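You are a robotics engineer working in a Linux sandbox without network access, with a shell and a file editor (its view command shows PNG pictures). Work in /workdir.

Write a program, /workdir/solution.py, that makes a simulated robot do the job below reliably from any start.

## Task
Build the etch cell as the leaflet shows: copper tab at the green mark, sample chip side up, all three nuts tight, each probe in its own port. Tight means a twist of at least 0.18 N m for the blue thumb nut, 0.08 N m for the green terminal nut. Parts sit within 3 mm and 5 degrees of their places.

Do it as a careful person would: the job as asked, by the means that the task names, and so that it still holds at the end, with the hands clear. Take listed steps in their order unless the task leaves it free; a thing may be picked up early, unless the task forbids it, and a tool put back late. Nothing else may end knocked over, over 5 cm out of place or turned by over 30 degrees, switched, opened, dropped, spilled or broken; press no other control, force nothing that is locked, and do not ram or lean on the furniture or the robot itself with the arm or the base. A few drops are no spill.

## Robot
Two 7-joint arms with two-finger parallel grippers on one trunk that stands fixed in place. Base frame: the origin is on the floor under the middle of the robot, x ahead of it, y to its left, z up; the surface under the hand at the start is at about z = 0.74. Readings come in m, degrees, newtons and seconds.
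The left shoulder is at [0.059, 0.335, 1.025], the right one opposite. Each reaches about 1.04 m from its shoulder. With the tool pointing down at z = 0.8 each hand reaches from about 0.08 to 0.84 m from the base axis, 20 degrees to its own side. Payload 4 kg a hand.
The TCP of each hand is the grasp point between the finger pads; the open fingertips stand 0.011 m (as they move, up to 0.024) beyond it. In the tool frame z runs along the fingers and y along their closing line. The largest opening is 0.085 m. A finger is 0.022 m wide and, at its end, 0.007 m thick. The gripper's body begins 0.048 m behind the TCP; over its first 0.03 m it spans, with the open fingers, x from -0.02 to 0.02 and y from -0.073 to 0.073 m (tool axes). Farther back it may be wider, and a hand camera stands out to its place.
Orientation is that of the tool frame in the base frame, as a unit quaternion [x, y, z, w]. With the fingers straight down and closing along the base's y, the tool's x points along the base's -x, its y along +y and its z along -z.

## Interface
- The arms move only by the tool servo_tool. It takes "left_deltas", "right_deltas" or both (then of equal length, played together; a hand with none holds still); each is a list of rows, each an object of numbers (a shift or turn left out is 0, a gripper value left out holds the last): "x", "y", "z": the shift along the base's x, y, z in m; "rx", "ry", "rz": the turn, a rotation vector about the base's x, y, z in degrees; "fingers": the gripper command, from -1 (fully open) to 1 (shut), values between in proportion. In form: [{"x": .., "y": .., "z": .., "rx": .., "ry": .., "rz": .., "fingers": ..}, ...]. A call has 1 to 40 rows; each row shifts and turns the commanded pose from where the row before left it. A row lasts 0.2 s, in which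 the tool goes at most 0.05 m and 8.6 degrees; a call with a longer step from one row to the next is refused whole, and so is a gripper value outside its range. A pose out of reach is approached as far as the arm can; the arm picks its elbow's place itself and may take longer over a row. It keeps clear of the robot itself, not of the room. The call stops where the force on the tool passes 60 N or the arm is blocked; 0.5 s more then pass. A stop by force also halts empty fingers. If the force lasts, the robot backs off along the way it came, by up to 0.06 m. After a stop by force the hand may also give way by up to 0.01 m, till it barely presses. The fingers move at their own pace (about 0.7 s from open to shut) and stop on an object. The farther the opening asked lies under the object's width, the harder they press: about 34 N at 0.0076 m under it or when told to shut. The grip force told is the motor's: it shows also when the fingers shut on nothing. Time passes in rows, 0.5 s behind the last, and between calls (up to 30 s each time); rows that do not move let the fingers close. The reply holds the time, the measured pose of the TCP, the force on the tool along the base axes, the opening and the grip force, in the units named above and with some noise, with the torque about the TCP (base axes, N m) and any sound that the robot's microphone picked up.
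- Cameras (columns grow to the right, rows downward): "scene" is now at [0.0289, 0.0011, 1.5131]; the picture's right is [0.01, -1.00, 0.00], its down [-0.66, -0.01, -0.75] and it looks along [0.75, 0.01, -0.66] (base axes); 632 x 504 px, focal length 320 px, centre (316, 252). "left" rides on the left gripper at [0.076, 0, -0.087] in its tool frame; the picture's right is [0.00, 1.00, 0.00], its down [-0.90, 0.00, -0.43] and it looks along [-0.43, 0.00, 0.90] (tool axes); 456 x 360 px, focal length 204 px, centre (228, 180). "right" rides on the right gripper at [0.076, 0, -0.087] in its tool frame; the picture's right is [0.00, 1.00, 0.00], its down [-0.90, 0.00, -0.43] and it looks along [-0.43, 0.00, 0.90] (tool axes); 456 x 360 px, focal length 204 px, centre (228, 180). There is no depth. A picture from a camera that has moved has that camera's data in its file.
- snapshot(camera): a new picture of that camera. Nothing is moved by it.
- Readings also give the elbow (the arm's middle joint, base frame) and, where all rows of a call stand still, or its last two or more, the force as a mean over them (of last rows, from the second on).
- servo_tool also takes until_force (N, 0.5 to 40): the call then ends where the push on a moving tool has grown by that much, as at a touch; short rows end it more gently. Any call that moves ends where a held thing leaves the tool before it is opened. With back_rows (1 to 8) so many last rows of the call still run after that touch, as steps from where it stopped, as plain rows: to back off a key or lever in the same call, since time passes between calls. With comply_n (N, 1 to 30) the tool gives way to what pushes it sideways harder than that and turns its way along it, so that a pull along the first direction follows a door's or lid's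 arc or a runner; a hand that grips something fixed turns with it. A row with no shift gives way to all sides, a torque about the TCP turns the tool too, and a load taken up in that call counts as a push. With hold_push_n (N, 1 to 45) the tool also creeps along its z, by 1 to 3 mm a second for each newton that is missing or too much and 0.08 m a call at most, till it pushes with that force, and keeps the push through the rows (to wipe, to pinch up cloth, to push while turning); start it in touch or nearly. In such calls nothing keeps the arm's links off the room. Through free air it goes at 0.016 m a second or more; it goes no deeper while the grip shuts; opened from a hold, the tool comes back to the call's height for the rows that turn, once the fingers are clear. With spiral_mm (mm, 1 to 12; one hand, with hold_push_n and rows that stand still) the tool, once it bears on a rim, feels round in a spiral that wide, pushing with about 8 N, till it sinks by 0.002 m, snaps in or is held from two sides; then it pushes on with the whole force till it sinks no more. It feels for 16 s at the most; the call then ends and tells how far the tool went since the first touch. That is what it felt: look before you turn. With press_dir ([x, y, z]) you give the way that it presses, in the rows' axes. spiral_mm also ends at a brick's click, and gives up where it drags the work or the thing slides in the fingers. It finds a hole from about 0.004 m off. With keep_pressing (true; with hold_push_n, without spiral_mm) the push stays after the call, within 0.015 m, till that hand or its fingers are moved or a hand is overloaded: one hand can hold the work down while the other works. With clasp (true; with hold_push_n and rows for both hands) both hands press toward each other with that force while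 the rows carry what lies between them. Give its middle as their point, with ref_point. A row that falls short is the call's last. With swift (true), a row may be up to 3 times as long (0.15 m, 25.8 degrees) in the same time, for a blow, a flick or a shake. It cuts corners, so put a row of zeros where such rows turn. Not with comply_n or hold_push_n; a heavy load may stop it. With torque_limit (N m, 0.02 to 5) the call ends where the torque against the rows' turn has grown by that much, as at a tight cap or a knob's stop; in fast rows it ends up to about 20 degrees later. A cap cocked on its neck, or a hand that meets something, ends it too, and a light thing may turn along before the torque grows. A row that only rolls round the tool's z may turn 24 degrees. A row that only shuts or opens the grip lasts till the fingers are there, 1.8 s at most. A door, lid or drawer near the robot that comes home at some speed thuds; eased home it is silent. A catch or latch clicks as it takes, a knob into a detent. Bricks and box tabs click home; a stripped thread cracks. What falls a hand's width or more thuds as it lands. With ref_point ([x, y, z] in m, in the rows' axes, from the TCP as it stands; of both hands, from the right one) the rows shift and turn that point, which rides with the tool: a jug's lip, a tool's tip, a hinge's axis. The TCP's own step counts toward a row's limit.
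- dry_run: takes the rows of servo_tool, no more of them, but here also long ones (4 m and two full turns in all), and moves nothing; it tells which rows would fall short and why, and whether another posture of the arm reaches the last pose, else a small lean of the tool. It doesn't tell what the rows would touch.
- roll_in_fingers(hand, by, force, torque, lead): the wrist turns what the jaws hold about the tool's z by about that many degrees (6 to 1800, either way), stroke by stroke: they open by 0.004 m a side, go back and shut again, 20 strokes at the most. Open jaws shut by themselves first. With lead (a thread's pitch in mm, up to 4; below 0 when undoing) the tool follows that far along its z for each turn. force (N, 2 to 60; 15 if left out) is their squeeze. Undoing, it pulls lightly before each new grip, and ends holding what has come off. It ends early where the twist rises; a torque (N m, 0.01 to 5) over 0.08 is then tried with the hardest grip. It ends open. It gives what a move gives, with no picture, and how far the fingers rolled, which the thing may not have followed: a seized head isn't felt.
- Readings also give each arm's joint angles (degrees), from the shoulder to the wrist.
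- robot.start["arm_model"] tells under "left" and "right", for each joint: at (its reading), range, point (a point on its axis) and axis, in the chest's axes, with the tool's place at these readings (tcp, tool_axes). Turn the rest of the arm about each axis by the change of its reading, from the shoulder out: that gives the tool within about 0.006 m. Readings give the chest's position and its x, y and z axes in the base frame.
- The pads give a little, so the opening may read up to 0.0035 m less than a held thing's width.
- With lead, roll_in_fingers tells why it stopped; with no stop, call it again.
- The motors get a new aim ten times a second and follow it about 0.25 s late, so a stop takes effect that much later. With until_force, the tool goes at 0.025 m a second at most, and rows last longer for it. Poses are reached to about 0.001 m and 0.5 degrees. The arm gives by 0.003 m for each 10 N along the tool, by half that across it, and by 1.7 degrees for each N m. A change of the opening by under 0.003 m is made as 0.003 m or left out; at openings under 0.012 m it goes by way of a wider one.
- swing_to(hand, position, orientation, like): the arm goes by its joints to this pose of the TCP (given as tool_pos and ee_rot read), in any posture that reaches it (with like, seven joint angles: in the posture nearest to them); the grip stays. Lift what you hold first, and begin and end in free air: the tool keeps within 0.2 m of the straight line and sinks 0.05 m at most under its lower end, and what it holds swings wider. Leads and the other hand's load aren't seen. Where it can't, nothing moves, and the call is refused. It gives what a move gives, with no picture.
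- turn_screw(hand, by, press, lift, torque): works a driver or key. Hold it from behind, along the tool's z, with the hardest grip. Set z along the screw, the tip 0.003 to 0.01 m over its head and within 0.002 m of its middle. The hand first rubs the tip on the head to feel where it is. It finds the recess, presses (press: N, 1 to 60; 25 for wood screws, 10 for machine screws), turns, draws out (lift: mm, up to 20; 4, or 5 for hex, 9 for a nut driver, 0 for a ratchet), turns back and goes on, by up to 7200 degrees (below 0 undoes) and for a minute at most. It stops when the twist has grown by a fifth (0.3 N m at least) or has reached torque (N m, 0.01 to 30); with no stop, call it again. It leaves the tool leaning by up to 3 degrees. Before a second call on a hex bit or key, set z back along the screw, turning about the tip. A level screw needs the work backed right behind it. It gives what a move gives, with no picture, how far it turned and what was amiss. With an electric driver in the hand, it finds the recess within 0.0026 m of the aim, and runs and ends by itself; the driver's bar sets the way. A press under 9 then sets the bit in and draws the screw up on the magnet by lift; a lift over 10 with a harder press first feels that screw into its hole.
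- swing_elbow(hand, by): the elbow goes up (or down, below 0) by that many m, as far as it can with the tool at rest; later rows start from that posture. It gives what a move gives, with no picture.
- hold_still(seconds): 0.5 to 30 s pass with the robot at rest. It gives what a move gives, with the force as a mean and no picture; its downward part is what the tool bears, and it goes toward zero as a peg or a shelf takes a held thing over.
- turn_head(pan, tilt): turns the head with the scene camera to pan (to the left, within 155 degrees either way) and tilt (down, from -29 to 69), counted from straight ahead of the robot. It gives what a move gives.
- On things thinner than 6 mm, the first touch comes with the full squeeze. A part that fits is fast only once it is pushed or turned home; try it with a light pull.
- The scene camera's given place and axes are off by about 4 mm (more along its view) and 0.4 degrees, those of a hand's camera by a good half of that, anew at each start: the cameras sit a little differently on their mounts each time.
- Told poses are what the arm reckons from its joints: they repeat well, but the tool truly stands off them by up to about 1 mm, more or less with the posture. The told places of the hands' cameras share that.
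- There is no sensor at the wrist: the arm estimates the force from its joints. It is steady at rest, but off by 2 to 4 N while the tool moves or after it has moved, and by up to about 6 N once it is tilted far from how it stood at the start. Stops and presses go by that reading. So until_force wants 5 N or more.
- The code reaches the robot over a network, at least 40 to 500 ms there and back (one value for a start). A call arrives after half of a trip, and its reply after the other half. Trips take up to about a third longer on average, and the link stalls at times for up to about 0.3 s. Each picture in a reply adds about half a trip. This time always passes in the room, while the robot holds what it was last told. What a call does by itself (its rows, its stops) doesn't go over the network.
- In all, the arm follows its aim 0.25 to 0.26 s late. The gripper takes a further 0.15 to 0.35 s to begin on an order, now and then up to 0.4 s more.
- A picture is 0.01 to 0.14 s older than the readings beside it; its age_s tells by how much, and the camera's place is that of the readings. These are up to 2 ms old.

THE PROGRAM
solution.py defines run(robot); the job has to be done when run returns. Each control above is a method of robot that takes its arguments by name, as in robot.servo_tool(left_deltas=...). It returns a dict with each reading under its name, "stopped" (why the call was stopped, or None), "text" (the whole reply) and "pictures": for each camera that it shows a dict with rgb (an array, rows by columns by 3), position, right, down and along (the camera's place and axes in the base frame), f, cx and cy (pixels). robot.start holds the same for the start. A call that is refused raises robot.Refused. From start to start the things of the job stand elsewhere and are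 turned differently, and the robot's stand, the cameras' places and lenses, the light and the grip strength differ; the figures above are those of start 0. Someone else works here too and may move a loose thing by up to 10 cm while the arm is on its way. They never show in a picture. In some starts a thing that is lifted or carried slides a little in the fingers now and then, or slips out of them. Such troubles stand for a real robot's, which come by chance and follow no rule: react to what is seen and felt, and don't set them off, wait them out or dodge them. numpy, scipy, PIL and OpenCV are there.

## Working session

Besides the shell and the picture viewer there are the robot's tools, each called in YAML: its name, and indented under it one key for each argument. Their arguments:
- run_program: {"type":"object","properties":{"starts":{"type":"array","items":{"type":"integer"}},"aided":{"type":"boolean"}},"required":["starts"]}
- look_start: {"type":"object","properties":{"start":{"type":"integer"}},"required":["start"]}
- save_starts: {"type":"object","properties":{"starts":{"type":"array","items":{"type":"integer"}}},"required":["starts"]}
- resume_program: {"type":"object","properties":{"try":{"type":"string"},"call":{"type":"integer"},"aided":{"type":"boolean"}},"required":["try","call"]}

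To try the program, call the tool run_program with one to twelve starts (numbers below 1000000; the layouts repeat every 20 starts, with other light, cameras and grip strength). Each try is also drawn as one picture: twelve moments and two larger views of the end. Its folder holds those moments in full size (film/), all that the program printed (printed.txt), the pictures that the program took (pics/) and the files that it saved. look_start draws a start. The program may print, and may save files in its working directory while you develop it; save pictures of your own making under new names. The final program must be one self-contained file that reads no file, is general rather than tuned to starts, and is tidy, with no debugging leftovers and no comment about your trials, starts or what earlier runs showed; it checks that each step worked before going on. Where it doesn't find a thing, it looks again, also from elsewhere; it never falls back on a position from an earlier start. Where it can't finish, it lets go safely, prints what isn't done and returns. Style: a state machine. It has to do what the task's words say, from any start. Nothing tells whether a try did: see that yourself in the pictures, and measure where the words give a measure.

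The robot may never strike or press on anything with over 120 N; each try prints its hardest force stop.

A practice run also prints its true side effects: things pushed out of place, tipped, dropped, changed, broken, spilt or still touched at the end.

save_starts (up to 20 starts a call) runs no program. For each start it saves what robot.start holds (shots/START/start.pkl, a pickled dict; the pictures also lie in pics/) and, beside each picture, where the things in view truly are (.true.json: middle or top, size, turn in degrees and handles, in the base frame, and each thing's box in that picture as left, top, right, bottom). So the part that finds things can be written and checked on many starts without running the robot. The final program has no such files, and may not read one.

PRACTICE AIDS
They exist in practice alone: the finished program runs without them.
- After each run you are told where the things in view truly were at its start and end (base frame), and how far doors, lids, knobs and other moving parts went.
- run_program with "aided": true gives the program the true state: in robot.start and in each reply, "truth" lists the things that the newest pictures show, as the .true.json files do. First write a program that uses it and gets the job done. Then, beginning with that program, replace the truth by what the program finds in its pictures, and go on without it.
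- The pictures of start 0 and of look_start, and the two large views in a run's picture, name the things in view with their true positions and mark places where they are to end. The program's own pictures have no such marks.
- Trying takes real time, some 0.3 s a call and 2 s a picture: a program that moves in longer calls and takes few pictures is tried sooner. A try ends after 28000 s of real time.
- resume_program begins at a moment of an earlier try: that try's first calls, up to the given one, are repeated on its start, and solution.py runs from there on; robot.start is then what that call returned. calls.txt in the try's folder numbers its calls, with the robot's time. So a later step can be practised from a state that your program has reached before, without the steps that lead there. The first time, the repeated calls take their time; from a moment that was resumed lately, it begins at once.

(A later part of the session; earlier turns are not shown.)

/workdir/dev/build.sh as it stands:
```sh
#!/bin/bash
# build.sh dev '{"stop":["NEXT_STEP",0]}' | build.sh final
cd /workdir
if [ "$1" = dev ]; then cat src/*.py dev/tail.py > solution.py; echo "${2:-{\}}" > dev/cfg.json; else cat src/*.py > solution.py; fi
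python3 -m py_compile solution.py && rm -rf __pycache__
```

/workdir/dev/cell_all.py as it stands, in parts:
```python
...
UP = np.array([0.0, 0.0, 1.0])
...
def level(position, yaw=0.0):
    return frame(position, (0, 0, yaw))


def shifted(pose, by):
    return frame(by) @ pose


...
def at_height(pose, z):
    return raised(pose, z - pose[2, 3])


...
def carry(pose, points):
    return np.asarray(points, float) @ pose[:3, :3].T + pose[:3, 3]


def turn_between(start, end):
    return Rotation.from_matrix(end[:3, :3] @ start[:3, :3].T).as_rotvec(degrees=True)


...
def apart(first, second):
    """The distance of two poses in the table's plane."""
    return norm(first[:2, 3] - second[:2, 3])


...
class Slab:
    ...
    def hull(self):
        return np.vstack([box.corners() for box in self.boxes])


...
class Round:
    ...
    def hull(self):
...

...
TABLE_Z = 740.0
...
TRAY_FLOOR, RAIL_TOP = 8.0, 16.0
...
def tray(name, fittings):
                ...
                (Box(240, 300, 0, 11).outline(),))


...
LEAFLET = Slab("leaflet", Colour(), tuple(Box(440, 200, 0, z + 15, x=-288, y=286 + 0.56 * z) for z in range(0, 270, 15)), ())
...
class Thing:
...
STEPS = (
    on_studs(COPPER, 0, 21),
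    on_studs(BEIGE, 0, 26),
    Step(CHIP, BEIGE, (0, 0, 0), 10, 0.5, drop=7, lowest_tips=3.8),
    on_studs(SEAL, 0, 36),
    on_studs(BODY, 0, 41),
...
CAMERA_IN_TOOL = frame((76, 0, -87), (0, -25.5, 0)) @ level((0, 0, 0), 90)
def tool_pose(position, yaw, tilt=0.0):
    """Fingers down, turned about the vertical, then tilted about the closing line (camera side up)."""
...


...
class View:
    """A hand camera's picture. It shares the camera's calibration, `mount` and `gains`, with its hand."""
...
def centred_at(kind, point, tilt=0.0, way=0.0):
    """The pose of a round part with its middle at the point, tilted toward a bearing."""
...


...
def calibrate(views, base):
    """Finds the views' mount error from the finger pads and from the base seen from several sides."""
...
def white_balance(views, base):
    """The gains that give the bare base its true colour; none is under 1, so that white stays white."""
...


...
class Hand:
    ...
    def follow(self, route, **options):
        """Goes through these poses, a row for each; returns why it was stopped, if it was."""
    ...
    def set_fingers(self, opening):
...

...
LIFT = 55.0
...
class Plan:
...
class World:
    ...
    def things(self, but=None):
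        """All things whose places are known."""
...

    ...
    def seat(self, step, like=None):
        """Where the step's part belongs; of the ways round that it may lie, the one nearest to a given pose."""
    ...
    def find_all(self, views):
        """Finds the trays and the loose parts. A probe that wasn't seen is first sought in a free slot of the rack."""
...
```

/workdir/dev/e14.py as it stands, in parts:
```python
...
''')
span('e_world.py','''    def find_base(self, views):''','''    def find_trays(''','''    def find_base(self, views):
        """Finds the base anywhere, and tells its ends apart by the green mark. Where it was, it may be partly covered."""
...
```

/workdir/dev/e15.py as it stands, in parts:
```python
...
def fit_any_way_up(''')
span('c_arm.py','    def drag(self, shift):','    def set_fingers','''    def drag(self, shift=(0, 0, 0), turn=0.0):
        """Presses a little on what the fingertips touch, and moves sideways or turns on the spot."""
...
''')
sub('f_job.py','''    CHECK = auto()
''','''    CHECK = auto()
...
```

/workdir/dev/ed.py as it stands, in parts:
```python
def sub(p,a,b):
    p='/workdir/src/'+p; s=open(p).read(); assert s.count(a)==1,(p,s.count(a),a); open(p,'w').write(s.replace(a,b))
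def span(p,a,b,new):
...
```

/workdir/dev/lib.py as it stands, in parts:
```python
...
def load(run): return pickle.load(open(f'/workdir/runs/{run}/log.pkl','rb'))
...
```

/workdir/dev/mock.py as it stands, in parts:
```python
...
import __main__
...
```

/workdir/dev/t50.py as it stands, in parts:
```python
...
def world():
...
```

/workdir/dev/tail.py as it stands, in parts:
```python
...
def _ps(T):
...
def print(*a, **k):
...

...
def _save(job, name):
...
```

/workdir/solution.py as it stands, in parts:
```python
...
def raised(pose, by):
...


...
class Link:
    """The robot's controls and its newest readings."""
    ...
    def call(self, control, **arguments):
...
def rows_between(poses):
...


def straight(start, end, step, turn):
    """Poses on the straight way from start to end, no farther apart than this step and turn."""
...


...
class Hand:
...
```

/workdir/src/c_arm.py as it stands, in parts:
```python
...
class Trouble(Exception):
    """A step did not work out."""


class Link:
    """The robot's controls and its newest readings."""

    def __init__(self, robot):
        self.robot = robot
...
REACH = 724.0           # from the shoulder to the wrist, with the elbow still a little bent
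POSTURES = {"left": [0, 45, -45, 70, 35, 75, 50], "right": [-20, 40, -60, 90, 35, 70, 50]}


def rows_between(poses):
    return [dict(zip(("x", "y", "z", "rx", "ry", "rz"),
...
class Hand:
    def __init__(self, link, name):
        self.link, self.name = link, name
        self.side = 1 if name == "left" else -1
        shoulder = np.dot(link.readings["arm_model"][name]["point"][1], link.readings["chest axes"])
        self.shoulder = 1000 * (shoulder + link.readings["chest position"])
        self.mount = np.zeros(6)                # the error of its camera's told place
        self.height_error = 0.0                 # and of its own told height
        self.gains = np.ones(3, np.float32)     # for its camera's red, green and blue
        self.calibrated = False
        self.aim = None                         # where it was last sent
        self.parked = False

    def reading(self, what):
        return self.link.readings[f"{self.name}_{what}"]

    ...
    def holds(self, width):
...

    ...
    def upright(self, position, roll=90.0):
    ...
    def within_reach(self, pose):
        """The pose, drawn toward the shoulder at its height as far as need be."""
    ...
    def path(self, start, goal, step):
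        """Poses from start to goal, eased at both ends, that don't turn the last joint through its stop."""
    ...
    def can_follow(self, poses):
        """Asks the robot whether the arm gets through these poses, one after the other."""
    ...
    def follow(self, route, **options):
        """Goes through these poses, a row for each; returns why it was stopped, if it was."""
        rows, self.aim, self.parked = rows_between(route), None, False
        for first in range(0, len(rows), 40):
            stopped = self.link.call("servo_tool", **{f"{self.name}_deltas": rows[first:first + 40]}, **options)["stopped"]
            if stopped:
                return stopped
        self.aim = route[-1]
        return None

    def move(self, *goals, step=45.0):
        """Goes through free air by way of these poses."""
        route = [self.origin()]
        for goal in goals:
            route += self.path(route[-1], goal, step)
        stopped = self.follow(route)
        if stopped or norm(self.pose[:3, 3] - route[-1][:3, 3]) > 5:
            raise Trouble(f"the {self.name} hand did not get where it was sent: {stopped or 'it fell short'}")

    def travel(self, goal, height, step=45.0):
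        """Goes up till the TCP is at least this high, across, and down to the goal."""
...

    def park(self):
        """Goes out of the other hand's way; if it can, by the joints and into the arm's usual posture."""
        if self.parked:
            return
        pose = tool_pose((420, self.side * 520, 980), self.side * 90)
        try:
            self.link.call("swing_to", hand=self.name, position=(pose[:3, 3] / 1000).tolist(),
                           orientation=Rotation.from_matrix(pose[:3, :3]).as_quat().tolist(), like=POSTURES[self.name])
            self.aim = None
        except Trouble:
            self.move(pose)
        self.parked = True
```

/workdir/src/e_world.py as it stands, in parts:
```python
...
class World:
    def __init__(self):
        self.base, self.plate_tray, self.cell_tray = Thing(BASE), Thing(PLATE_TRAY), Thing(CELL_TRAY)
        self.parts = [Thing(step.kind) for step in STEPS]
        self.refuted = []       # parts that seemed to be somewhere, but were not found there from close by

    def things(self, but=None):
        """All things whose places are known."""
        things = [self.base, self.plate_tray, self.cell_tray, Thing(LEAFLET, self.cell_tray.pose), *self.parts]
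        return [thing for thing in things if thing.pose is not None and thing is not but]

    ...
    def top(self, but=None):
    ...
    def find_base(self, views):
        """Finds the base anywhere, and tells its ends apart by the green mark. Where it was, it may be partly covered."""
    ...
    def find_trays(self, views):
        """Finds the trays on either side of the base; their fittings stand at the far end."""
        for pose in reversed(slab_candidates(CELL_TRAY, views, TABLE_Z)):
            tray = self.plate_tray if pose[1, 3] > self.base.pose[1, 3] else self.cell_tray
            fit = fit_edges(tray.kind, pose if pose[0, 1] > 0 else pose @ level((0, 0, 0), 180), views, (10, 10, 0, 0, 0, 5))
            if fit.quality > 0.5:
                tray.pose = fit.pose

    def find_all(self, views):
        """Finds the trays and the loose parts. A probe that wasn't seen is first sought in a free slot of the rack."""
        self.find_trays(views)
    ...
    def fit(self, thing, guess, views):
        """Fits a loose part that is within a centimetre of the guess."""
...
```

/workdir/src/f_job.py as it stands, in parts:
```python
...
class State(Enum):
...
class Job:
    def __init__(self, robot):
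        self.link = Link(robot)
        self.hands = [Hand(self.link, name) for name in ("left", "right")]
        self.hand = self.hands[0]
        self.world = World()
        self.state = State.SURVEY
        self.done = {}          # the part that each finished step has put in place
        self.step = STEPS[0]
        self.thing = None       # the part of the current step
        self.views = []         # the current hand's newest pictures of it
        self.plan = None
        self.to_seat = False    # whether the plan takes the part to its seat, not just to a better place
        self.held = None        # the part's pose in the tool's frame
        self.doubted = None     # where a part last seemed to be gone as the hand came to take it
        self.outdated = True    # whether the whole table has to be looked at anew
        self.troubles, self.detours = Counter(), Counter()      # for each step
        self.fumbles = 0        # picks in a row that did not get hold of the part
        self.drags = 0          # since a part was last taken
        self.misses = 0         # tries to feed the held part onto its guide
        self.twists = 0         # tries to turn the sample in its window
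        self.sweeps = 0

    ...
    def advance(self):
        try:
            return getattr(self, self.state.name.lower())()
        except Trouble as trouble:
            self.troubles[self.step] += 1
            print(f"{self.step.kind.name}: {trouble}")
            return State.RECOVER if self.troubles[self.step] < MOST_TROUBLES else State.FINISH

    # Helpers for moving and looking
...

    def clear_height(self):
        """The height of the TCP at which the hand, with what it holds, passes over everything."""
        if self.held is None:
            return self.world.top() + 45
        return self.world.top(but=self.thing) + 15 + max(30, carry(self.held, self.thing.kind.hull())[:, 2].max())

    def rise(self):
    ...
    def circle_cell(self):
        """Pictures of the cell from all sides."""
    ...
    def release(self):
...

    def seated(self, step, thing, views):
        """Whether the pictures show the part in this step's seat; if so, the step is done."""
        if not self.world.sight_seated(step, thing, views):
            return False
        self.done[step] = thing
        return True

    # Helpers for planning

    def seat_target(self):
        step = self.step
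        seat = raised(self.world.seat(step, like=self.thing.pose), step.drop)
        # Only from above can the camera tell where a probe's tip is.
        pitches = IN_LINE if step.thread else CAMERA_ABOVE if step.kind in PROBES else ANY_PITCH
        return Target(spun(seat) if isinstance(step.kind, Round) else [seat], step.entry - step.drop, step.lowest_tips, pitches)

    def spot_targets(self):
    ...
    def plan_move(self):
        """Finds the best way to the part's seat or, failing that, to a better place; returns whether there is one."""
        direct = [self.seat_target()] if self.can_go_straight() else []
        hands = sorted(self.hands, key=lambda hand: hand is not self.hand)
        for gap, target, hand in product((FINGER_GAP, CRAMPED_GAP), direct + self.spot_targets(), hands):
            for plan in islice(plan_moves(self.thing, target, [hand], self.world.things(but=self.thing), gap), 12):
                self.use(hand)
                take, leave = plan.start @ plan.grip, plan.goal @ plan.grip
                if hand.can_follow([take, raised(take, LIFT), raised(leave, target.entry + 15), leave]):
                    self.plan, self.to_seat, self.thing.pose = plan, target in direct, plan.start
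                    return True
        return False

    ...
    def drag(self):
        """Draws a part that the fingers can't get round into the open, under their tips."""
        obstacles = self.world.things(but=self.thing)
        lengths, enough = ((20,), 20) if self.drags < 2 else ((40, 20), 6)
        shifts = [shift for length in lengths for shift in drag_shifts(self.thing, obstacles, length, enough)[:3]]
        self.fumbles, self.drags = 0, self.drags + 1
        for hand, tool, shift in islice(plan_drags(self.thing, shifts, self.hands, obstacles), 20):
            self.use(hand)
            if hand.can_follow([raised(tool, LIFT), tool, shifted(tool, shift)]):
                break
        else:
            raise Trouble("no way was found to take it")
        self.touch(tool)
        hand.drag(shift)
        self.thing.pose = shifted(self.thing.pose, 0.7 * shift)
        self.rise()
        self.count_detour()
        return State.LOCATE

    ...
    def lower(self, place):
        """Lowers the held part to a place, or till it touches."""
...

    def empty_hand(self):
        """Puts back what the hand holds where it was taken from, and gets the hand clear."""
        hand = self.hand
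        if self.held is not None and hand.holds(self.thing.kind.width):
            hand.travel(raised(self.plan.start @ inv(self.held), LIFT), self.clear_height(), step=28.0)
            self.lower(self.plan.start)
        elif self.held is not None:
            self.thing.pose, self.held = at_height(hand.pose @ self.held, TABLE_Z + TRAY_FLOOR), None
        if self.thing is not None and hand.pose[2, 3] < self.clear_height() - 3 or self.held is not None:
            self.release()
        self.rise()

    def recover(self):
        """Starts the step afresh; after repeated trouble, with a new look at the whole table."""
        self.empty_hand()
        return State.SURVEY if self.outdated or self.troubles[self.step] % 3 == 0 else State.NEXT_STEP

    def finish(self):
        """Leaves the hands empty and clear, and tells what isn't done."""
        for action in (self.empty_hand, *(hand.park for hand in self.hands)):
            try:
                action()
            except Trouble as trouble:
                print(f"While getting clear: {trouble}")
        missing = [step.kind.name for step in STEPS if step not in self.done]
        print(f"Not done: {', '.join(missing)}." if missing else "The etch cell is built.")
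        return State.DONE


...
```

```bash
cd /workdir; cat src/*.py > solution.py; cat >> solution.py <<'EOF'


def run(robot):
    link = Link(robot)
    def show(r, tag):
        known = ('left', 'chest', 'head', 'right_wrist', 'right_grasp', 'right_ee', 'right_contact')
        print(tag, ' | '.join(l for l in r['text'].split('\n') if not l.startswith(known))[:900], r["stopped"], [k for k in r if not k.startswith(('left', 'right_', 'chest', 'head'))])
    r = link.call("hold_still", seconds=0.5); show(r, 'start')
    link.readings["arm_model"] = {n: {"point": [[0, 0, 0], [0.059, s * 0.335, 0]]} for n, s in (("left", 1), ("right", -1))}
    hand = Hand(link, "right")
    start = hand.pose
    r = link.call("servo_tool", right_deltas=rows_between(straight(hand.pose, raised(hand.pose, 50), 5, 5)) + [{"y": -0.02}] * 3); show(r, 'up')
    for i in range(2):
        try:
            r = link.call("swing_elbow", hand="right", by=0.3); show(r, 'elbow')
        except Trouble as t:
            print(t)
    r = link.call("servo_tool", right_deltas=rows_between(straight(hand.pose, raised(start, 50), 15, 5))); show(r, 'up')
    r = link.call("servo_tool", right_deltas=rows_between(straight(hand.pose, raised(start, -70), 15, 5))); show(r, 'down')
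    r = link.call("servo_tool", right_deltas=rows_between(straight(hand.pose, raised(start, 50), 15, 5))); show(r, 'up')
    link.call("snapshot", camera="right")
EOF
python3 -m py_compile solution.py; rm -rf __pycache__
```

```text
(no output)
```

resume_program:
  try: "046_start1178"
  call: 469

```text
start 1178: the program ran to its end; ended at 987 s after 8 calls; force stops 0; side effects: w cell nut1 is still touched; picture: runs/049_start1178/film.png
truly, at the start (base frame, m): etch cell base middle [0.646, 0.068, 0.779], turned -93.0 degrees; copper contact plate middle [0.571, 0.335, 0.765], turned -90.0 degrees; beige sample plate middle [0.672, 0.335, 0.761], turned -90.0 degrees; purple chip sample middle [0.525, 0.255, 0.753], turned -90.0 degrees; black seal plate middle [0.75, 0.335, 0.758], turned -90.0 degrees; white cell body middle [0.685, -0.195, 0.775], turned -90.0 degrees; orange spacer ring middle [0.607, -0.233, 0.75], turned -176.0 degrees; orange spacer ring middle [0.521, -0.169, 0.75], turned 57.0 degrees; grey cell lid middle [0.595, -0.133, 0.756], turned -90.0 degrees; red counter electrode middle [0.762, -0.217, 0.787], turned -90.0 degrees; blue reference electrode middle [0.762, -0.129, 0.787], turned -90.0 degrees; black heat probe middle [0.762, -0.261, 0.787], turned -90.0 degrees; yellow gas tube middle [0.762, -0.173, 0.787], turned -90.0 degrees; blue thumb nut middle [0.536, -0.287, 0.756], turned 22.0 degrees; blue thumb nut middle [0.464, -0.315, 0.752], turned -12.0 degrees; green terminal nut middle [0.466, 0.399, 0.75], turned -78.0 degrees
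truly, at the end (base frame, m): etch cell base middle [0.646, 0.068, 0.779], turned -93.0 degrees; copper contact plate middle [0.622, 0.07, 0.77], turned -93.0 degrees; beige sample plate middle [0.647, 0.068, 0.771], turned -93.0 degrees; black seal plate middle [0.646, 0.068, 0.778], turned -92.0 degrees; white cell body middle [0.646, 0.069, 0.808], turned -93.0 degrees; orange spacer ring middle [0.642, -0.017, 0.795], turned -161.0 degrees; orange spacer ring middle [0.65, 0.154, 0.795], turned 132.0 degrees; grey cell lid middle [0.595, -0.133, 0.756], turned -90.0 degrees; red counter electrode middle [0.762, -0.217, 0.787], turned -90.0 degrees; blue reference electrode middle [0.762, -0.129, 0.787], turned -90.0 degrees; black heat probe middle [0.762, -0.261, 0.787], turned -90.0 degrees; yellow gas tube middle [0.762, -0.173, 0.787], turned -90.0 degrees; blue thumb nut middle [0.65, 0.154, 0.806], turned 55.0 degrees; blue thumb nut middle [0.467, 0.151, 0.841], turned -68.0 degrees; green terminal nut middle [0.466, 0.399, 0.75], turned -78.0 degrees; plate parts board middle [0.64, 0.335, 0.748], turned -90.0 degrees
arm would meet the robot's body; short by 0.004 m and 0.0 degrees) | right joints allow a turn about the tool's z of: [180.0, 0.0] None ['stopped', 'text', 'time_s', 'right hand out of reach, approached as far as the arm can', "right joints allow a turn about the tool's z of", 'pictures']
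elbow time_s: 981.1 | right_tool_pos: [0.45, 0.144, 0.8567] | right_opening: 0.0248 | right_joint angles: [94.4, 48.1, 45.8, 109.0, -25.4, 0.1, 156.7] | right_elbow: [0.0431, -0.0139, 1.3019] | right hand out of reach, approached as far as the arm can: row 1 None ['stopped', 'text', 'time_s', 'right hand out of reach, approached as far as the arm can', 'pictures']
elbow time_s: 982.1 | right_tool_pos: [0.45, 0.144, 0.8567] | right_opening: 0.0248 | right_joint angles: [94.4, 48.1, 45.8, 109.0, -25.4, 0.1, 156.7] | right_elbow: [0.0431, -0.0139, 1.3019] | right hand out of reach, approached as far as the arm can: row 1 None ['stopped', 'text', 'time_s', 'right hand out of reach, approached as far as the arm can', 'pictures']
up time_s: 982.9 | right_tool_pos: [0.45, 0.144, 0.8568] | right_opening: 0.0248 | right_joint angles: [94.4, 48.1, 45.8, 109.0, -25.4, 0.1, 156.7] | right_elbow: [0.0431, -0.0139, 1.3019] | right hand out of reach, approached as far as the arm can: row 1 (row 1: the arm would meet the robot's body; short by 0.012 m and 0.0 degrees) | right joints allow a turn about the tool's z of: [180.0, 0.0] None ['stopped', 'text', 'time_s', 'right hand out of reach, approached as far as the arm can', "right joints allow a turn about the tool's z of", 'pictures']
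down time_s: 984.5 | right_tool_pos: [0.4502, 0.1436, 0.7833] | right_opening: 0.0248 | right_joint angles: [89.9, 55.9, 38.3, 109.4, -25.0, -9.2, 152.3] | right_elbow: [0.0671, 0.0212, 1.257] | right joints allow a turn about the tool's z of: [360.0, -80.0] None ['stopped', 'text', 'time_s', "right joints allow a turn about the tool's z of", 'pictures']
up time_s: 986.4 | right_tool_pos: [0.4502, 0.1447, 0.8559] | right_opening: 0.0248 | right_joint angles: [94.3, 48.2, 45.7, 108.9, -21.8, 0.1, 153.1] | right_elbow: [0.0428, -0.0141, 1.3019] | right hand out of reach, approached as far as the arm can: row 6 (row 6: the arm would meet the robot's body; short by 0.008 m and 0.0 degrees) | right joints allow a turn about the tool's z of: [360.0, 0.0] None ['stopped', 'text', 'time_s', 'right hand out of reach, approached as far as the arm can', "right joints allow a turn about the tool's z of", 'pictures']
```

```bash
cd /workdir; rm -rf src_bak_046; cp -r src src_bak_046; cat dev/ed.py; python3 - <<'EOF'
import re
def sub(f, a, b):
    p='/workdir/src/'+f; s=open(p).read(); assert s.count(a)==1,(f,a,s.count(a)); open(p,'w').write(s.replace(a,b))

# ---- arm
sub('c_arm.py','''    """A step did not work out."""

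''','''    """A step did not work out."""


class Cornered(Trouble):
    """The arm ran into a joint's end or the robot's body."""

''')
sub('c_arm.py','''POSTURES = {''','''FELL_SHORT = "it fell short"
POSTURES = {''')
sub('c_arm.py','''        self.parked = False

    def reading''','''        self.parked = False
        self.shortfalls = 0                     # in the current step

    def reading''')
sub('c_arm.py','''            if stopped:
                return stopped
        self.aim = route[-1]''','''            if stopped or norm((self.pose - route[:first + 41][-1])[:3, 3]) > 5:
                return stopped or FELL_SHORT
        self.aim = route[-1]''')
sub('c_arm.py','''        if stopped or norm(self.pose[:3, 3] - route[-1][:3, 3]) > 5:
            raise Trouble(f"the {self.name} hand did not get where it was sent: {stopped or 'it fell short'}")
''','''        if stopped:
            self.shortfalls += stopped == FELL_SHORT
            raise (Cornered if stopped == FELL_SHORT else Trouble)(f"the {self.name} hand did not get where it was sent: {stopped}")
''')
sub('c_arm.py','''    def park(self):
        """Goes out of the other hand's way; if it can, by the joints and into the arm's usual posture."""
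        if self.parked:
            return
        pose = tool_pose((420, self.side * 520, 980), self.side * 90)
        try:
            self.link.call("swing_to", hand=self.name, position=(pose[:3, 3] / 1000).tolist(),
                           orientation=Rotation.from_matrix(pose[:3, :3]).as_quat().tolist(), like=POSTURES[self.name])
            self.aim = None
        except Trouble:
            self.move(pose)
        self.parked = True''','''    def swing(self, pose):
        """Goes to a pose high over the table; if it can, by the joints and into the arm's usual posture."""
        try:
            self.link.call("swing_to", hand=self.name, position=(pose[:3, 3] / 1000).tolist(),
                           orientation=Rotation.from_matrix(pose[:3, :3]).as_quat().tolist(), like=POSTURES[self.name])
            self.aim = None
        except Trouble:
            self.move(pose)

    def unwind(self):
        """Frees a cornered arm, upward."""
        self.swing(self.within_reach(self.upright(at_height(self.pose, PARKING_Z)[:3, 3], 120)))

    def park(self):
        """Goes out of the other hand's way."""
        if not self.parked:
            self.swing(tool_pose((420, self.side * 520, PARKING_Z), self.side * 90))
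            self.parked = True''')
sub('c_arm.py','''FELL_SHORT = "it fell short"
POSTURES = {"left": [0, 45, -45, 70, 35, 75, 50], "right": [-20, 40, -60, 90, 35, 70, 50]}
''','''POSTURES = {"left": [0, 45, -45, 70, 35, 75, 50], "right": [-20, 40, -60, 90, 35, 70, 50]}
PARKING_Z = 980.0
FELL_SHORT = "it fell short"
''')

# ---- world
sub('e_world.py','''        self.parts = [Thing(step.kind) for step in STEPS]
''','''        self.leaflet = Thing(LEAFLET)
        self.parts = [Thing(step.kind) for step in STEPS]
''')
sub('e_world.py','Thing(LEAFLET, self.cell_tray.pose), *self.parts','self.leaflet, *self.parts')
sub('e_world.py','''                tray.pose = fit.pose
''','''                tray.pose = fit.pose
        if self.leaflet.pose is None:       # it stands behind the trays, and stays there if one of them is nudged
            self.leaflet.pose = self.cell_tray.pose
''')

# ---- job
sub('f_job.py','''    def clear_height(self):
        """The height of the TCP at which the hand, with what it holds, passes over everything."""
        if self.held is None:
            return self.world.top() + 45
        return self.world.top(but=self.thing) + 15 + max(30, carry(self.held, self.thing.kind.hull())[:, 2].max())
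''','''    def clear_height(self, grip=None):
        """The height of the TCP at which the hand passes over everything, with what it holds or is to hold by this grip."""
        held = self.held if grip is None else inv(grip)
        if held is None:
            return self.world.top() + 45
        return self.world.top(but=self.thing) + 15 + max(30, carry(held, self.thing.kind.hull())[:, 2].max())
''')
sub('f_job.py','''        hands = sorted(self.hands, key=lambda hand: hand is not self.hand)
        for gap, target''','''        hands = sorted(self.hands, key=lambda hand: (hand.shortfalls, hand is not self.hand))
        for gap, target''')
sub('f_job.py','''                take, leave = plan.start @ plan.grip, plan.goal @ plan.grip
                if hand.can_follow([take, raised(take, LIFT), raised(leave, target.entry + 15), leave]):
''','''                take, leave = plan.start @ plan.grip, plan.goal @ plan.grip
                over_take, over_leave = (at_height(pose, self.clear_height(plan.grip)) for pose in (take, leave))
                if hand.can_follow([over_take, take, over_take, over_leave, leave]):
''')
sub('f_job.py','''            if hand.can_follow([raised(tool, LIFT), tool, shifted(tool, shift)]):''','''            if hand.can_follow([at_height(tool, self.clear_height()), tool, shifted(tool, shift)]):''')
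s=open('/workdir/src/f_job.py').read()
a=s.index('    def empty_hand(self):'); b=s.index('        missing = [step.kind.name')
s=s[:a]+'''    def recover(self):
        """Starts the step afresh with a new look at the cell; after repeated trouble, at the whole table."""
        self.get_clear()
        if self.outdated or self.troubles[self.step] % 3 == 0 or not self.world.find_base(self.circle_cell()):
            return State.SURVEY
        return State.NEXT_STEP

    def finish(self):
        """Leaves the hands empty and clear, and tells what isn't done."""
        for _ in range(3):
            try:
                self.get_clear()
                break
            except Trouble as trouble:
                print(f"While getting clear: {trouble}")
'''+s[b:]
open('/workdir/src/f_job.py','w').write(s)
sub('f_job.py','''    # Helpers for planning
''','''    # Helpers for getting clear

    def put_back(self):
        """Takes the held part back to where it lay. One that has caught on something is not pulled at any more."""
        place = self.plan.start @ inv(self.held)
        try:
            if apart(self.hand.pose, place) + norm(turn_between(self.hand.pose, place)) > 10:
                self.hand.travel(raised(place, LIFT), self.clear_height(), step=28.0)
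            self.lower(self.plan.start)
        except Cornered:
            raise
        except Trouble as trouble:
            print(f"While putting it back: {trouble}")

    def empty_hand(self):
        hand = self.hand
        if self.held is not None and hand.holds(self.thing.kind.width):
            self.put_back()
        if self.held is not None and not hand.holds(self.thing.kind.width):
            self.thing.pose, self.held = at_height(hand.pose @ self.held, TABLE_Z + TRAY_FLOOR), None
        if self.thing is not None and hand.pose[2, 3] < self.clear_height() - 3 or self.held is not None:
            self.release()
        self.rise()

    def get_clear(self):
        """Leaves both hands empty and parked, with the arms in their usual posture."""
        try:
            self.empty_hand()
        except Cornered:
            self.hand.unwind()
            self.empty_hand()
        for hand in self.hands:
            hand.park()

    # Helpers for planning
''')
EOF
sed -n '/def next_step/,/return State.LOCATE/p' src/f_job.py; sed -n '/def survey/,/return State.NEXT_STEP/p' src/f_job.py
```

```text
def sub(p,a,b):
    p='/workdir/src/'+p; s=open(p).read(); assert s.count(a)==1,(p,s.count(a),a); open(p,'w').write(s.replace(a,b))
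def span(p,a,b,new):
    p='/workdir/src/'+p; s=open(p).read(); assert s.count(a)==1,(p,s.count(a),a); i=s.index(a); j=s.index(b,i+1); open(p,'w').write(s[:i]+new+s[j:])
    def next_step(self):
        step = next((step for step in STEPS if step not in self.done), None)
        if step is None:
            return State.INSPECT
        self.step, seat = step, self.world.seat(step)
        loose = [thing for thing in self.world.parts if thing.kind.name == step.kind.name and thing not in self.done.values()]
        self.thing = min(loose, key=lambda thing: np.inf if thing.pose is None else apart(thing.pose, seat))
        return State.LOCATE
    def survey(self):
        """Finds the things of the job, and calibrates both cameras on the base."""
        world, views = self.world, []
        if self.thing is None:
            for hand in self.hands:
                hand.park()
        for hand in self.hands:
            views += self.sweep(hand)
            found = world.find_base(views)
            if found and not hand.calibrated:
                self.calibrate_hand()
        self.sweeps += 1
        if not found:
            raise Trouble("the base was not seen")
        for hand in self.hands:
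            if not hand.calibrated:
                self.use(hand)
                self.calibrate_hand()
        for view in views:
            view.balance()
        world.find_all(views)
        self.outdated = False
        return State.NEXT_STEP
```

```bash
cd /workdir/dev; python3 - <<'EOF'
from ed import *
sub('c_arm.py','''        self.shortfalls = 0                     # in the current step
''','')
sub('c_arm.py','''            self.shortfalls += stopped == FELL_SHORT
            raise (Cornered if stopped == FELL_SHORT else Trouble)(f"the {self.name} hand did not get where it was sent: {stopped}")
''','''            trouble = Cornered if stopped == FELL_SHORT else Trouble
            raise trouble(f"the {self.name} hand did not get where it was sent: {stopped}")
''')
sub('f_job.py','(hand.shortfalls, hand is not self.hand)','(hand is self.cornered.get(self.step), hand is not self.hand)')
sub('f_job.py','''        self.fumbles = 0        # picks''','''        self.cornered = {}      # the hand that last fell short in each step
        self.fumbles = 0        # picks''')
sub('f_job.py','''            self.troubles[self.step] += 1
''','''            self.troubles[self.step] += 1
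            if isinstance(trouble, Cornered):
                self.cornered[self.step] = self.hand
''')
EOF
cat > t53.py <<'EOF'
# builds a Job state for 046_start1178 at call 469
import mock
run='/workdir/runs/046_start1178'
import glob,os,json,pickle
snaps=[int(l.split()[0]) for l in open(run+'/calls.txt') if 'snapshot' in l]
fs=dict(zip(snaps,sorted(f for f in glob.glob(run+'/pics/*.json') if not os.path.basename(f).startswith('000'))))
S=pickle.load(open(sorted(glob.glob('/workdir/shots/*/start.pkl'))[0],'rb'))
class R: start=S
job=Job(R); H={h.name:h for h in job.hands}
def V(n,opening=85):
    j=json.load(open(fs[n])); h=H['left' if 'left' in fs[n] else 'right']
    j['rgb']=cv2.imread(fs[n][:-4]+'png')[...,::-1]
    Rm=np.array([j['right'],j['down'],j['along']]).T@CAMERA_IN_TOOL[:3,:3].T
    v=View(j,1000*np.array(j['position'])-Rm@np.array([76,0,-87.])-h.height_error*UP,h.mount,h.gains,opening); v.n=n; return v
base=level((646,68,740),-93)
for h,ns in (('left',snaps[4:8]),('right',snaps[12:16])):
    vs=[V(n) for n in ns]; f=calibrate(vs,base); H[h].gains[:]=white_balance(vs,f.pose); H[h].height_error=f.pose[2,3]-740; H[h].calibrated=True
    print(h,H[h].mount,f.quality,f.pose[:3,3])
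w=job.world; vs=[V(n) for n in snaps[:4]+snaps[8:12]]; print(w.find_base(vs)); w.find_all(vs)
for st,t in list(zip(STEPS,w.parts))[:8]: t.pose=w.seat(st); t.seated=True; job.done[st]=t
job.step=STEPS[8]; job.thing=nut=w.parts[8]; job.hand=H['right']; H['left'].parked=True; job.outdated=False
nut.pose=centred_at(nut.kind,np.array((466,150,752.)),90); f=w.fit(nut,nut.pose,[V(454),V(457)]); nut.pose=f.pose; print(f.quality,f.pose)
take=raised(V(468).tool,-55)
job.plan=Plan(H['right'],inv(nut.pose)@take,nut.pose,nut.pose,5); job.held=inv(take)@nut.pose; job.state=State.RECOVER
for t in w.things(): print(t.kind.name,_ps(t.pose))
os.makedirs('/workdir/runs/made/states',exist_ok=True); n='/workdir/runs/made/states/0469_RECOVER'
_save(job,n); pickle.dump({k:v for k,v in S.items() if k not in('pictures','truth')},open(n+'.r','wb'))
EOF
python3 t53.py; ./build.sh dev '{"resume":"/workdir/runs/made/states/0469_RECOVER","stop":["TIGHTEN",0]}'
```

```text
#0 left [-0.93  3.04 -1.87 -0.1  -0.23  0.  ] 0.9931856899488927 [645.65  68.61 739.28]
#0 right [ 2.83  1.73 -3.03 -0.19 -0.    0.03] 0.9982758620689656 [647.19  69.07 739.66]
#0 True
#0 0.97853583 [[ -0.     0.36  -0.93 475.6 ]
 [  0.    -0.93  -0.36 153.66]
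 [ -1.    -0.     0.   753.25]
 [  0.     0.     0.     1.  ]]
#0 base [646.1 68.4 741.0 y-92.5 t0.0]
#0 plate tray [640.0 335.4 740.0 y-90.0 t0.0]
#0 cell tray [642.1 -192.6 740.0 y-89.1 t0.0]
#0 leaflet [642.1 -192.6 740.0 y-89.1 t0.0]
#0 copper plate [646.1 68.4 762.0 y-92.5 t0.0]
#0 beige sample plate [646.1 68.4 767.0 y-92.5 t0.0]
#0 purple chip sample [646.1 68.4 767.0 y-92.5 t0.0]
#0 black seal plate [646.1 68.4 777.0 y-92.5 t0.0]
#0 white cell body [646.1 68.4 782.0 y-92.5 t0.0]
#0 orange ring [649.9 154.3 794.0 y-92.5 t0.0]
#0 orange ring [642.3 -17.5 794.0 y-92.5 t0.0]
#0 blue thumb nut [649.9 154.3 799.0 y-92.5 t0.0]
#0 blue thumb nut [475.6 153.7 753.2 y110.9 t90.0]
#0 green terminal nut [473.7 400.3 750.7 y100.5 t90.0]
#0 grey lid [596.0 -131.9 748.0 y90.0 t0.0]
#0 yellow probe [763.0 -171.9 750.0 y-89.1 t0.0]
#0 black probe [765.1 -256.7 750.0 y-89.1 t0.0]
#0 blue probe [762.1 -127.8 750.0 y-89.1 t0.0]
#0 red probe [761.5 -215.0 750.0 y-89.1 t0.0]
```

resume_program:
  try: "046_start1178"
  call: 469

```text
start 1178: the program ran to its end; ended at 1180 s after 106 calls; force stops 0; side effects: w cell nut1 is still touched; picture: runs/050_start1178/film.png
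truly, at the start (base frame, m): etch cell base middle [0.646, 0.068, 0.779], turned -93.0 degrees; copper contact plate middle [0.571, 0.335, 0.765], turned -90.0 degrees; beige sample plate middle [0.672, 0.335, 0.761], turned -90.0 degrees; purple chip sample middle [0.525, 0.255, 0.753], turned -90.0 degrees; black seal plate middle [0.75, 0.335, 0.758], turned -90.0 degrees; white cell body middle [0.685, -0.195, 0.775], turned -90.0 degrees; orange spacer ring middle [0.607, -0.233, 0.75], turned -176.0 degrees; orange spacer ring middle [0.521, -0.169, 0.75], turned 57.0 degrees; grey cell lid middle [0.595, -0.133, 0.756], turned -90.0 degrees; red counter electrode middle [0.762, -0.217, 0.787], turned -90.0 degrees; blue reference electrode middle [0.762, -0.129, 0.787], turned -90.0 degrees; black heat probe middle [0.762, -0.261, 0.787], turned -90.0 degrees; yellow gas tube middle [0.762, -0.173, 0.787], turned -90.0 degrees; blue thumb nut middle [0.536, -0.287, 0.756], turned 22.0 degrees; blue thumb nut middle [0.464, -0.315, 0.752], turned -12.0 degrees; green terminal nut middle [0.466, 0.399, 0.75], turned -78.0 degrees
truly, at the end (base frame, m): etch cell base middle [0.646, 0.069, 0.779], turned -93.0 degrees; copper contact plate middle [0.622, 0.07, 0.77], turned -93.0 degrees; beige sample plate middle [0.647, 0.069, 0.771], turned -93.0 degrees; purple chip sample middle [0.647, 0.068, 0.771], turned -91.0 degrees; black seal plate middle [0.646, 0.068, 0.778], turned -92.0 degrees; white cell body middle [0.646, 0.069, 0.808], turned -93.0 degrees; orange spacer ring middle [0.642, -0.017, 0.795], turned -161.0 degrees; grey cell lid middle [0.595, -0.133, 0.756], turned -90.0 degrees; red counter electrode middle [0.762, -0.217, 0.787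], turned -90.0 degrees; blue reference electrode middle [0.762, -0.129, 0.787], turned -90.0 degrees; black heat probe middle [0.762, -0.261, 0.787], turned -90.0 degrees; yellow gas tube middle [0.762, -0.173, 0.787], turned -90.0 degrees; blue thumb nut middle [0.65, 0.154, 0.806], turned 55.0 degrees; blue thumb nut middle [0.642, -0.017, 0.813], turned 155.0 degrees; green terminal nut middle [0.466, 0.399, 0.75], turned -78.0 degrees; probe parts board middle [0.64, -0.195, 0.767], turned -90.0 degrees
steps done 8 calls 575 real 244 cpu 39 MB 143
```

```bash
cd /workdir; f=$(ls -d runs/050*)/log.txt; grep -v " hold \|^    [a-z]* .* q[01]" $f | sed "s/{'until_force': \([0-9]*\)[.0]*}/u\1/; s/servo //; s/, /,/g; s/ F \[[^]]*\]//" | cut -c1-200 | head -120
```

```text
== RECOVER blue thumb nut call 469 real 0
  #470 t984 r n28 u7 pos [450.4,143.9,770.3] open 24.8 gf 32 j [89,57,37,109,-25,-10,151] 
  #471 t986 r n5 u7 pos [450.3,144.2,767.6] open 24.8 gf 33 j [89,57,37,109,-25,-10,151] 
  #472 t987 r n1  pos [450.4,143.7,765.3] open 36.0 gf 0 j [89,58,36,109,-25,-11,151] 
  #473 t988 r n3 u7 pos [449.6,143.5,777.5] open 36.0 gf 0 j [89,56,37,109,-24,-10,151] 
  #474 t990 r n5  pos [449.6,143.0,853.5] open 36.0 gf 0 j [94,48,45,109,-21,0,152] 
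  #475 t998 swing r n0  pos [449.7,142.9,980.1] open 36.0 gf 0 j [30,57,-65,48,50,95,36] 
  #476 t1003 swing r n0  pos [419.6,-520.3,979.7] open 36.0 gf 0 j [-66,26,-55,97,23,68,94] 
== SURVEY blue thumb nut call 476 real 23
  #477 t1004 l n1  pos [420.5,520.3,980.1] open 85.2 gf 0 j [-53,21,-35,97,13,65,105] 
  #478 t1008 l n18  pos [540.0,39.5,948.9] open 85.2 gf 0 j [12,44,-38,68,26,76,72] 
  #481 t1012 l n8  pos [640.0,190.0,949.2] open 85.2 gf 0 j [-1,48,-35,58,25,80,76] 
  #484 t1015 l n7  pos [539.9,330.3,949.4] open 85.2 gf 0 j [-22,32,-36,87,20,66,73] 
  #487 t1019 l n7  pos [640.2,449.7,949.2] open 85.2 gf 0 j [-24,46,-29,59,21,78,77] 
  #490 t1024 swing l n0  pos [419.8,520.4,979.9] open 85.2 gf 0 j [-54,21,-35,97,13,65,105] 
  #491 t1025 r n1  pos [419.7,-520.0,980.2] open 84.8 gf 0 j [-66,26,-55,97,23,68,94] 
  #492 t1030 r n18  pos [540.8,-39.4,949.0] open 84.8 gf 0 j [8,47,-50,67,35,79,66] 
  #495 t1033 r n8  pos [640.0,-190.8,949.2] open 84.8 gf 0 j [-5,51,-46,57,34,83,71] 
  #498 t1036 r n7  pos [539.7,-330.3,949.2] open 84.8 gf 0 j [-29,36,-49,87,29,69,66] 
  #501 t1040 r n7  pos [640.0,-450.1,949.6] open 84.8 gf 0 j [-29,49,-41,59,30,81,72] 
    patch yellow probe [497] q-144.65 [761.2 -128.2 749.2 y-90.4 t0.0] d(0.29 -0.03 -0.82 | 0.0 0.0 0.0)
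    patch yellow probe [497] q-93.21 [760.4 -215.7 749.4 y-90.4 t0.0] d(0.23 -0.02 -0.57 | 0.0 0.0 0.0)
    patch yellow probe [500] q-144.44 [761.7 -260.4 749.2 y-90.4 t0.0] d(0.19 0.47 -0.78 | 0.0 0.0 0.0)
    patch black probe [497] q-0.13 [749.9 -126.0 744.8 y-90.4 t0.0] d(-1.57 -10.60 -5.21 | 0.0 0.0 0.0)
    patch black probe [497,494] q-0.07 [749.1 -170.2 742.1 y-90.4 t0.0] d(-1.44 -12.43 -7.94 | 0.0 0.0 0.0)
    patch black probe [497] q-0.03 [750.5 -215.7 745.7 y-90.4 t0.0] d(0.67 -9.39 -4.29 | 0.0 0.0 0.0)
    patch blue probe [497,494] q-87.52 [762.0 -172.4 749.5 y-90.4 t0.0] d(0.32 0.17 -0.47 | 0.0 0.0 0.0)
    patch blue probe [497] q-93.23 [760.4 -215.7 749.4 y-90.4 t0.0] d(0.23 -0.01 -0.56 | 0.0 0.0 0.0)
    patch blue probe [500] q-299.09 [761.6 -260.4 749.1 y-90.4 t0.0] d(0.19 0.38 -0.87 | 0.0 0.0 0.0)
    patch red probe [497] q-144.61 [761.2 -128.2 749.2 y-90.4 t0.0] d(0.29 -0.03 -0.83 | 0.0 0.0 0.0)
    patch red probe [497,494] q-78.69 [762.0 -172.4 749.5 y-90.4 t0.0] d(0.33 0.18 -0.45 | 0.0 0.0 0.0)
    patch red probe [500] q-299.09 [761.6 -260.4 749.1 y-90.4 t0.0] d(0.19 0.38 -0.87 | 0.0 0.0 0.0)
== NEXT_STEP blue thumb nut call 503 real 90
    found base [645.6 68.1 740.7 y-92.7 t0.0]
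    found plate tray [639.9 334.7 740.0 y-90.1 t0.0]
    found cell tray [640.0 -192.9 740.0 y-90.4 t0.0]
    found leaflet [642.1 -192.6 740.0 y-89.1 t0.0]
    found copper plate [645.6 68.1 761.7 y-92.7 t0.0]
    found beige sample plate [645.6 68.1 766.7 y-92.7 t0.0]
    found purple chip sample [645.6 68.1 766.7 y-92.7 t0.0]
    found black seal plate [645.6 68.1 776.7 y-92.7 t0.0]
    found white cell body [645.6 68.1 781.7 y-92.7 t0.0]
    found orange ring [649.7 154.0 793.7 y-92.7 t0.0]
    found orange ring [641.5 -17.8 793.7 y-92.7 t0.0]
    found blue thumb nut [649.7 154.0 798.7 y-92.7 t0.0]
    found blue thumb nut [474.2 153.0 753.2 y-68.2 t90.0]
    found green terminal nut [473.7 399.8 750.7 y102.2 t90.0]
    found grey lid [594.7 -132.1 748.0 y90.0 t0.0]
    found yellow probe [761.8 -172.1 750.0 y-90.4 t0.0]
    found black probe [760.7 -260.3 750.0 y-90.4 t0.0]
    found blue probe [761.2 -127.9 750.0 y-90.4 t0.0]
    found red probe [760.4 -215.3 750.0 y-90.4 t0.0]
== LOCATE blue thumb nut call 503 real 90
  #504 t1072 r n1  pos [640.0,-449.9,949.4] open 84.8 gf 0 j [-29,49,-41,59,30,81,72] 
  #505 t1077 r n23  pos [468.8,157.4,881.1] open 84.8 gf 0 j [37,57,-33,52,28,77,0] 
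  #508 t1083 r n17  pos [457.0,154.4,881.2] open 84.8 gf 0 j [32,59,-49,56,41,79,72] 
== CHOOSE blue thumb nut call 510 real 123
  #511 dry every row is in reach
== PICK blue thumb nut call 511 real 124
    plan right spot grip (-14.51 0.00 -25.01 | 0.0 45.0 0.0) take [451.0 145.4 767.8 y20.4 t45.0] leave [489.3 45.5 765.0 y-92.7 t45.0]
  #512 t1087 r n1  pos [456.0,154.5,881.3] open 36.4 gf 0 j [32,59,-49,56,41,79,72] 
  #513 t1093 r n24  pos [450.6,145.1,799.4] open 36.0 gf 0 j [43,53,-32,107,111,53,44] 
  #516 t1096 r n7 u7 pos [451.3,144.4,772.0] open 36.0 gf 0 j [44,57,-31,107,115,54,40] 
  #517 t1098 r n4 u7 pos [450.2,144.8,767.3] open 36.0 gf 0 j [44,58,-31,107,116,54,40] 
  #518 t1099 r n1  pos [450.0,144.8,767.2] open 24.8 gf 33 j [44,58,-31,107,116,55,39] 
  #519 t1101 r n7  pos [450.4,145.3,822.6] open 24.8 gf 33 j [43,50,-32,107,108,52,47] 
== SET_DOWN blue thumb nut call 521 real 139
  #522 t1111 r n40  pos [488.1,45.6,849.7] open 24.8 gf 33 j [-14,62,-65,103,48,22,24] 
  #523 t1112 r n4  pos [488.7,46.0,792.1] open 24.8 gf 33 j [-12,66,-59,104,54,16,22] 
  #526 t1116 r n7 u7 pos [488.7,45.8,771.0] open 24.8 gf 33 j [-10,68,-56,104,55,13,22] 
  #527 t1118 r n5 u7 pos [489.1,45.8,767.3] open 24.8 gf 33 j [-10,68,-55,104,55,12,22] 
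  #528 t1119 r n1  pos [489.1,45.9,767.5] open 36.0 gf 0 j [-10,68,-55,104,55,12,21] 
  #529 t1120 r n4 u7 pos [489.4,46.2,779.6] open 36.0 gf 0 j [-10,67,-56,104,54,14,22] 
== LOCATE blue thumb nut call 529 real 158
  #530 t1122 r n5  pos [489.8,45.7,881.4] open 36.0 gf 0 j [-15,61,-70,102,47,27,23] 
  #531 t1123 r n1  pos [489.6,45.9,881.3] open 85.2 gf 0 j [-15,61,-70,102,47,27,23] 
  #532 t1128 r n18  pos [497.7,66.4,881.0] open 85.2 gf 0 j [23,52,-41,66,33,72,-25] 
  #535 t1133 r n17  pos [485.3,69.4,880.4] open 85.2 gf 0 j [18,57,-57,68,47,77,44] 
== CHOOSE blue thumb nut call 537 real 171
  #538 dry every row is in reach
== PICK blue thumb nut call 538 real 172
    plan right seat grip (-0.00 0.00 -28.38 | 0.0 0.0 0.0) take [490.2 58.5 768.4 y-75.0 t0.0] leave [641.5 -17.8 827.1 y-75.0 t0.0]
  #539 t1137 r n1  pos [484.8,69.4,881.5] open 36.7 gf 0 j [18,57,-57,68,47,77,44] 
  #540 t1139 r n8  pos [489.4,58.6,799.2] open 36.7 gf 0 j [18,62,-52,73,49,67,31] 
  #543 t1142 r n7 u7 pos [489.5,58.8,771.9] open 36.4 gf 0 j [18,64,-51,74,51,65,29] 
  #544 t1144 r n4 u7 pos [490.4,58.6,768.6] open 36.7 gf 0 j [18,64,-51,75,51,64,29] 
  #545 t1145 r n1  pos [490.4,58.7,768.7] open 26.8 gf 32 j [18,64,-51,75,51,64,29] 
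  #546 t1147 r n7  pos [490.6,59.0,823.7] open 26.8 gf 33 j [17,60,-53,73,48,69,31] 
== ALIGN blue thumb nut call 548 real 184
  #549 t1152 r n16  pos [641.4,-17.7,881.0] open 26.8 gf 32 j [13,65,-54,43,47,86,57] 
  #552 t1156 r n8 u7 pos [641.7,-16.5,853.0] open 26.8 gf 33 j [12,66,-53,46,48,82,56] 
== INSERT blue thumb nut call 554 real 195
  #555 t1160 r n11 u7 pos [642.0,-16.8,844.9] open 26.8 gf 32 j [12,67,-53,47,48,81,56] STOP stopped in row 11 (right hand): the force on the tool changed by as much as was asked; the commanded pose n
  #558 t1163 r n4 u25 pos [641.6,-16.3,856.9] open 26.8 gf 33 j [12,66,-53,46,47,82,56] 
== ALIGN blue thumb nut call 558 real 208
  #559 t1165 r n5  pos [641.4,-16.5,880.1] open 26.8 gf 32 j [13,65,-53,42,46,86,58] 
  #562 t1168 r n7 u7 pos [641.1,-16.8,853.1] open 26.8 gf 33 j [13,66,-52,45,47,83,57] 
  #565 t1170 r n1 u7 pos [641.2,-16.8,851.9] open 26.8 gf 33 j [13,66,-52,45,47,83,57] 
  #568 t1172 r n1 u7 pos [642.1,-16.3,849.8] open 26.8 gf 33 j [13,66,-52,46,47,82,57] 
== INSERT blue thumb nut call 570 real 223
  #571 t1176 r n9 u7 pos [641.3,-16.8,839.7] open 26.8 gf 33 j [12,67,-52,47,47,80,56] 
  #574 t1178 r n1 u9 pos [641.6,-16.8,837.7] open 26.8 gf 33 j [12,67,-51,47,47,80,56] 
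  #575 t1180 r n6 u7 pos [641.7,-17.3,833.9] open 26.8 gf 33 j [12,67,-51,47,47,80,56] 
== TIGHTEN blue thumb nut call 575 real 244
```

```bash
cd /workdir/dev; cat > p9.py <<'EOF'
job.troubles[job.step] = 1
_screw = Hand.screw
_ONCE = [True]
def _shoving(self, by, thread):
    if not _ONCE: return _screw(self, by, thread)
    _ONCE.pop()
    _screw(self, 480, thread)
    self.set_fingers(0)
    self.follow(straight(self.pose, shifted(self.pose, 19 * job.world.base.pose[:3, 0]), 3, 2))
    self.set_fingers(38)
    job.troubles[job.step] = 0
    raise Trouble("TEST: base shoved")
Hand.screw = _shoving
EOF
./build.sh dev '{"resume":"/workdir/runs/made/states/0469_RECOVER","stop":["NEXT_STEP",9],"patch":"/workdir/dev/p9.py"}'
```

```text
(no output)
```

resume_program:
  try: "046_start1178"
  call: 469

```text
start 1178: the program ran to its end; ended at 1488 s after 171 calls; force stops 0; side effects: none; picture: runs/051_start1178/film.png
truly, at the start (base frame, m): etch cell base middle [0.646, 0.068, 0.779], turned -93.0 degrees; copper contact plate middle [0.571, 0.335, 0.765], turned -90.0 degrees; beige sample plate middle [0.672, 0.335, 0.761], turned -90.0 degrees; purple chip sample middle [0.525, 0.255, 0.753], turned -90.0 degrees; black seal plate middle [0.75, 0.335, 0.758], turned -90.0 degrees; white cell body middle [0.685, -0.195, 0.775], turned -90.0 degrees; orange spacer ring middle [0.607, -0.233, 0.75], turned -176.0 degrees; orange spacer ring middle [0.521, -0.169, 0.75], turned 57.0 degrees; grey cell lid middle [0.595, -0.133, 0.756], turned -90.0 degrees; red counter electrode middle [0.762, -0.217, 0.787], turned -90.0 degrees; blue reference electrode middle [0.762, -0.129, 0.787], turned -90.0 degrees; black heat probe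 middle [0.762, -0.261, 0.787], turned -90.0 degrees; yellow gas tube middle [0.762, -0.173, 0.787], turned -90.0 degrees; blue thumb nut middle [0.536, -0.287, 0.756], turned 22.0 degrees; blue thumb nut middle [0.464, -0.315, 0.752], turned -12.0 degrees; green terminal nut middle [0.466, 0.399, 0.75], turned -78.0 degrees
truly, at the end (base frame, m): etch cell base middle [0.655, 0.058, 0.779], turned -83.0 degrees; copper contact plate middle [0.631, 0.055, 0.77], turned -83.0 degrees; beige sample plate middle [0.655, 0.058, 0.771], turned -83.0 degrees; purple chip sample middle [0.655, 0.058, 0.771], turned -81.0 degrees; white cell body middle [0.654, 0.058, 0.808], turned -83.0 degrees; grey cell lid middle [0.595, -0.133, 0.756], turned -90.0 degrees; red counter electrode middle [0.762, -0.217, 0.787], turned -90.0 degrees; blue reference electrode middle [0.762, -0.129, 0.787], turned -90.0 degrees; black heat probe middle [0.762, -0.261, 0.787], turned -90.0 degrees; yellow gas tube middle [0.762, -0.173, 0.787], turned -90.0 degrees; blue thumb nut middle [0.644, 0.143, 0.806], turned 65.0 degrees; blue thumb nut middle [0.665, -0.027, 0.806], turned 135.0 degrees; green terminal nut middle [0.466, 0.399, 0.75], turned -78.0 degrees; probe parts board middle [0.64, -0.195, 0.767], turned -90.0 degrees; etch cell leaflet middle [0.91, 0.07, 0.873], turned -90.0 degrees; plate parts board middle [0.64, 0.335, 0.748], turned -90.0 degrees
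#554 blue thumb nut: TEST: base shoved
#595 blue thumb nut: the screwing was stopped: the grip shut on nothing
steps done 9 calls 640 real 681 cpu 11 MB 134
```

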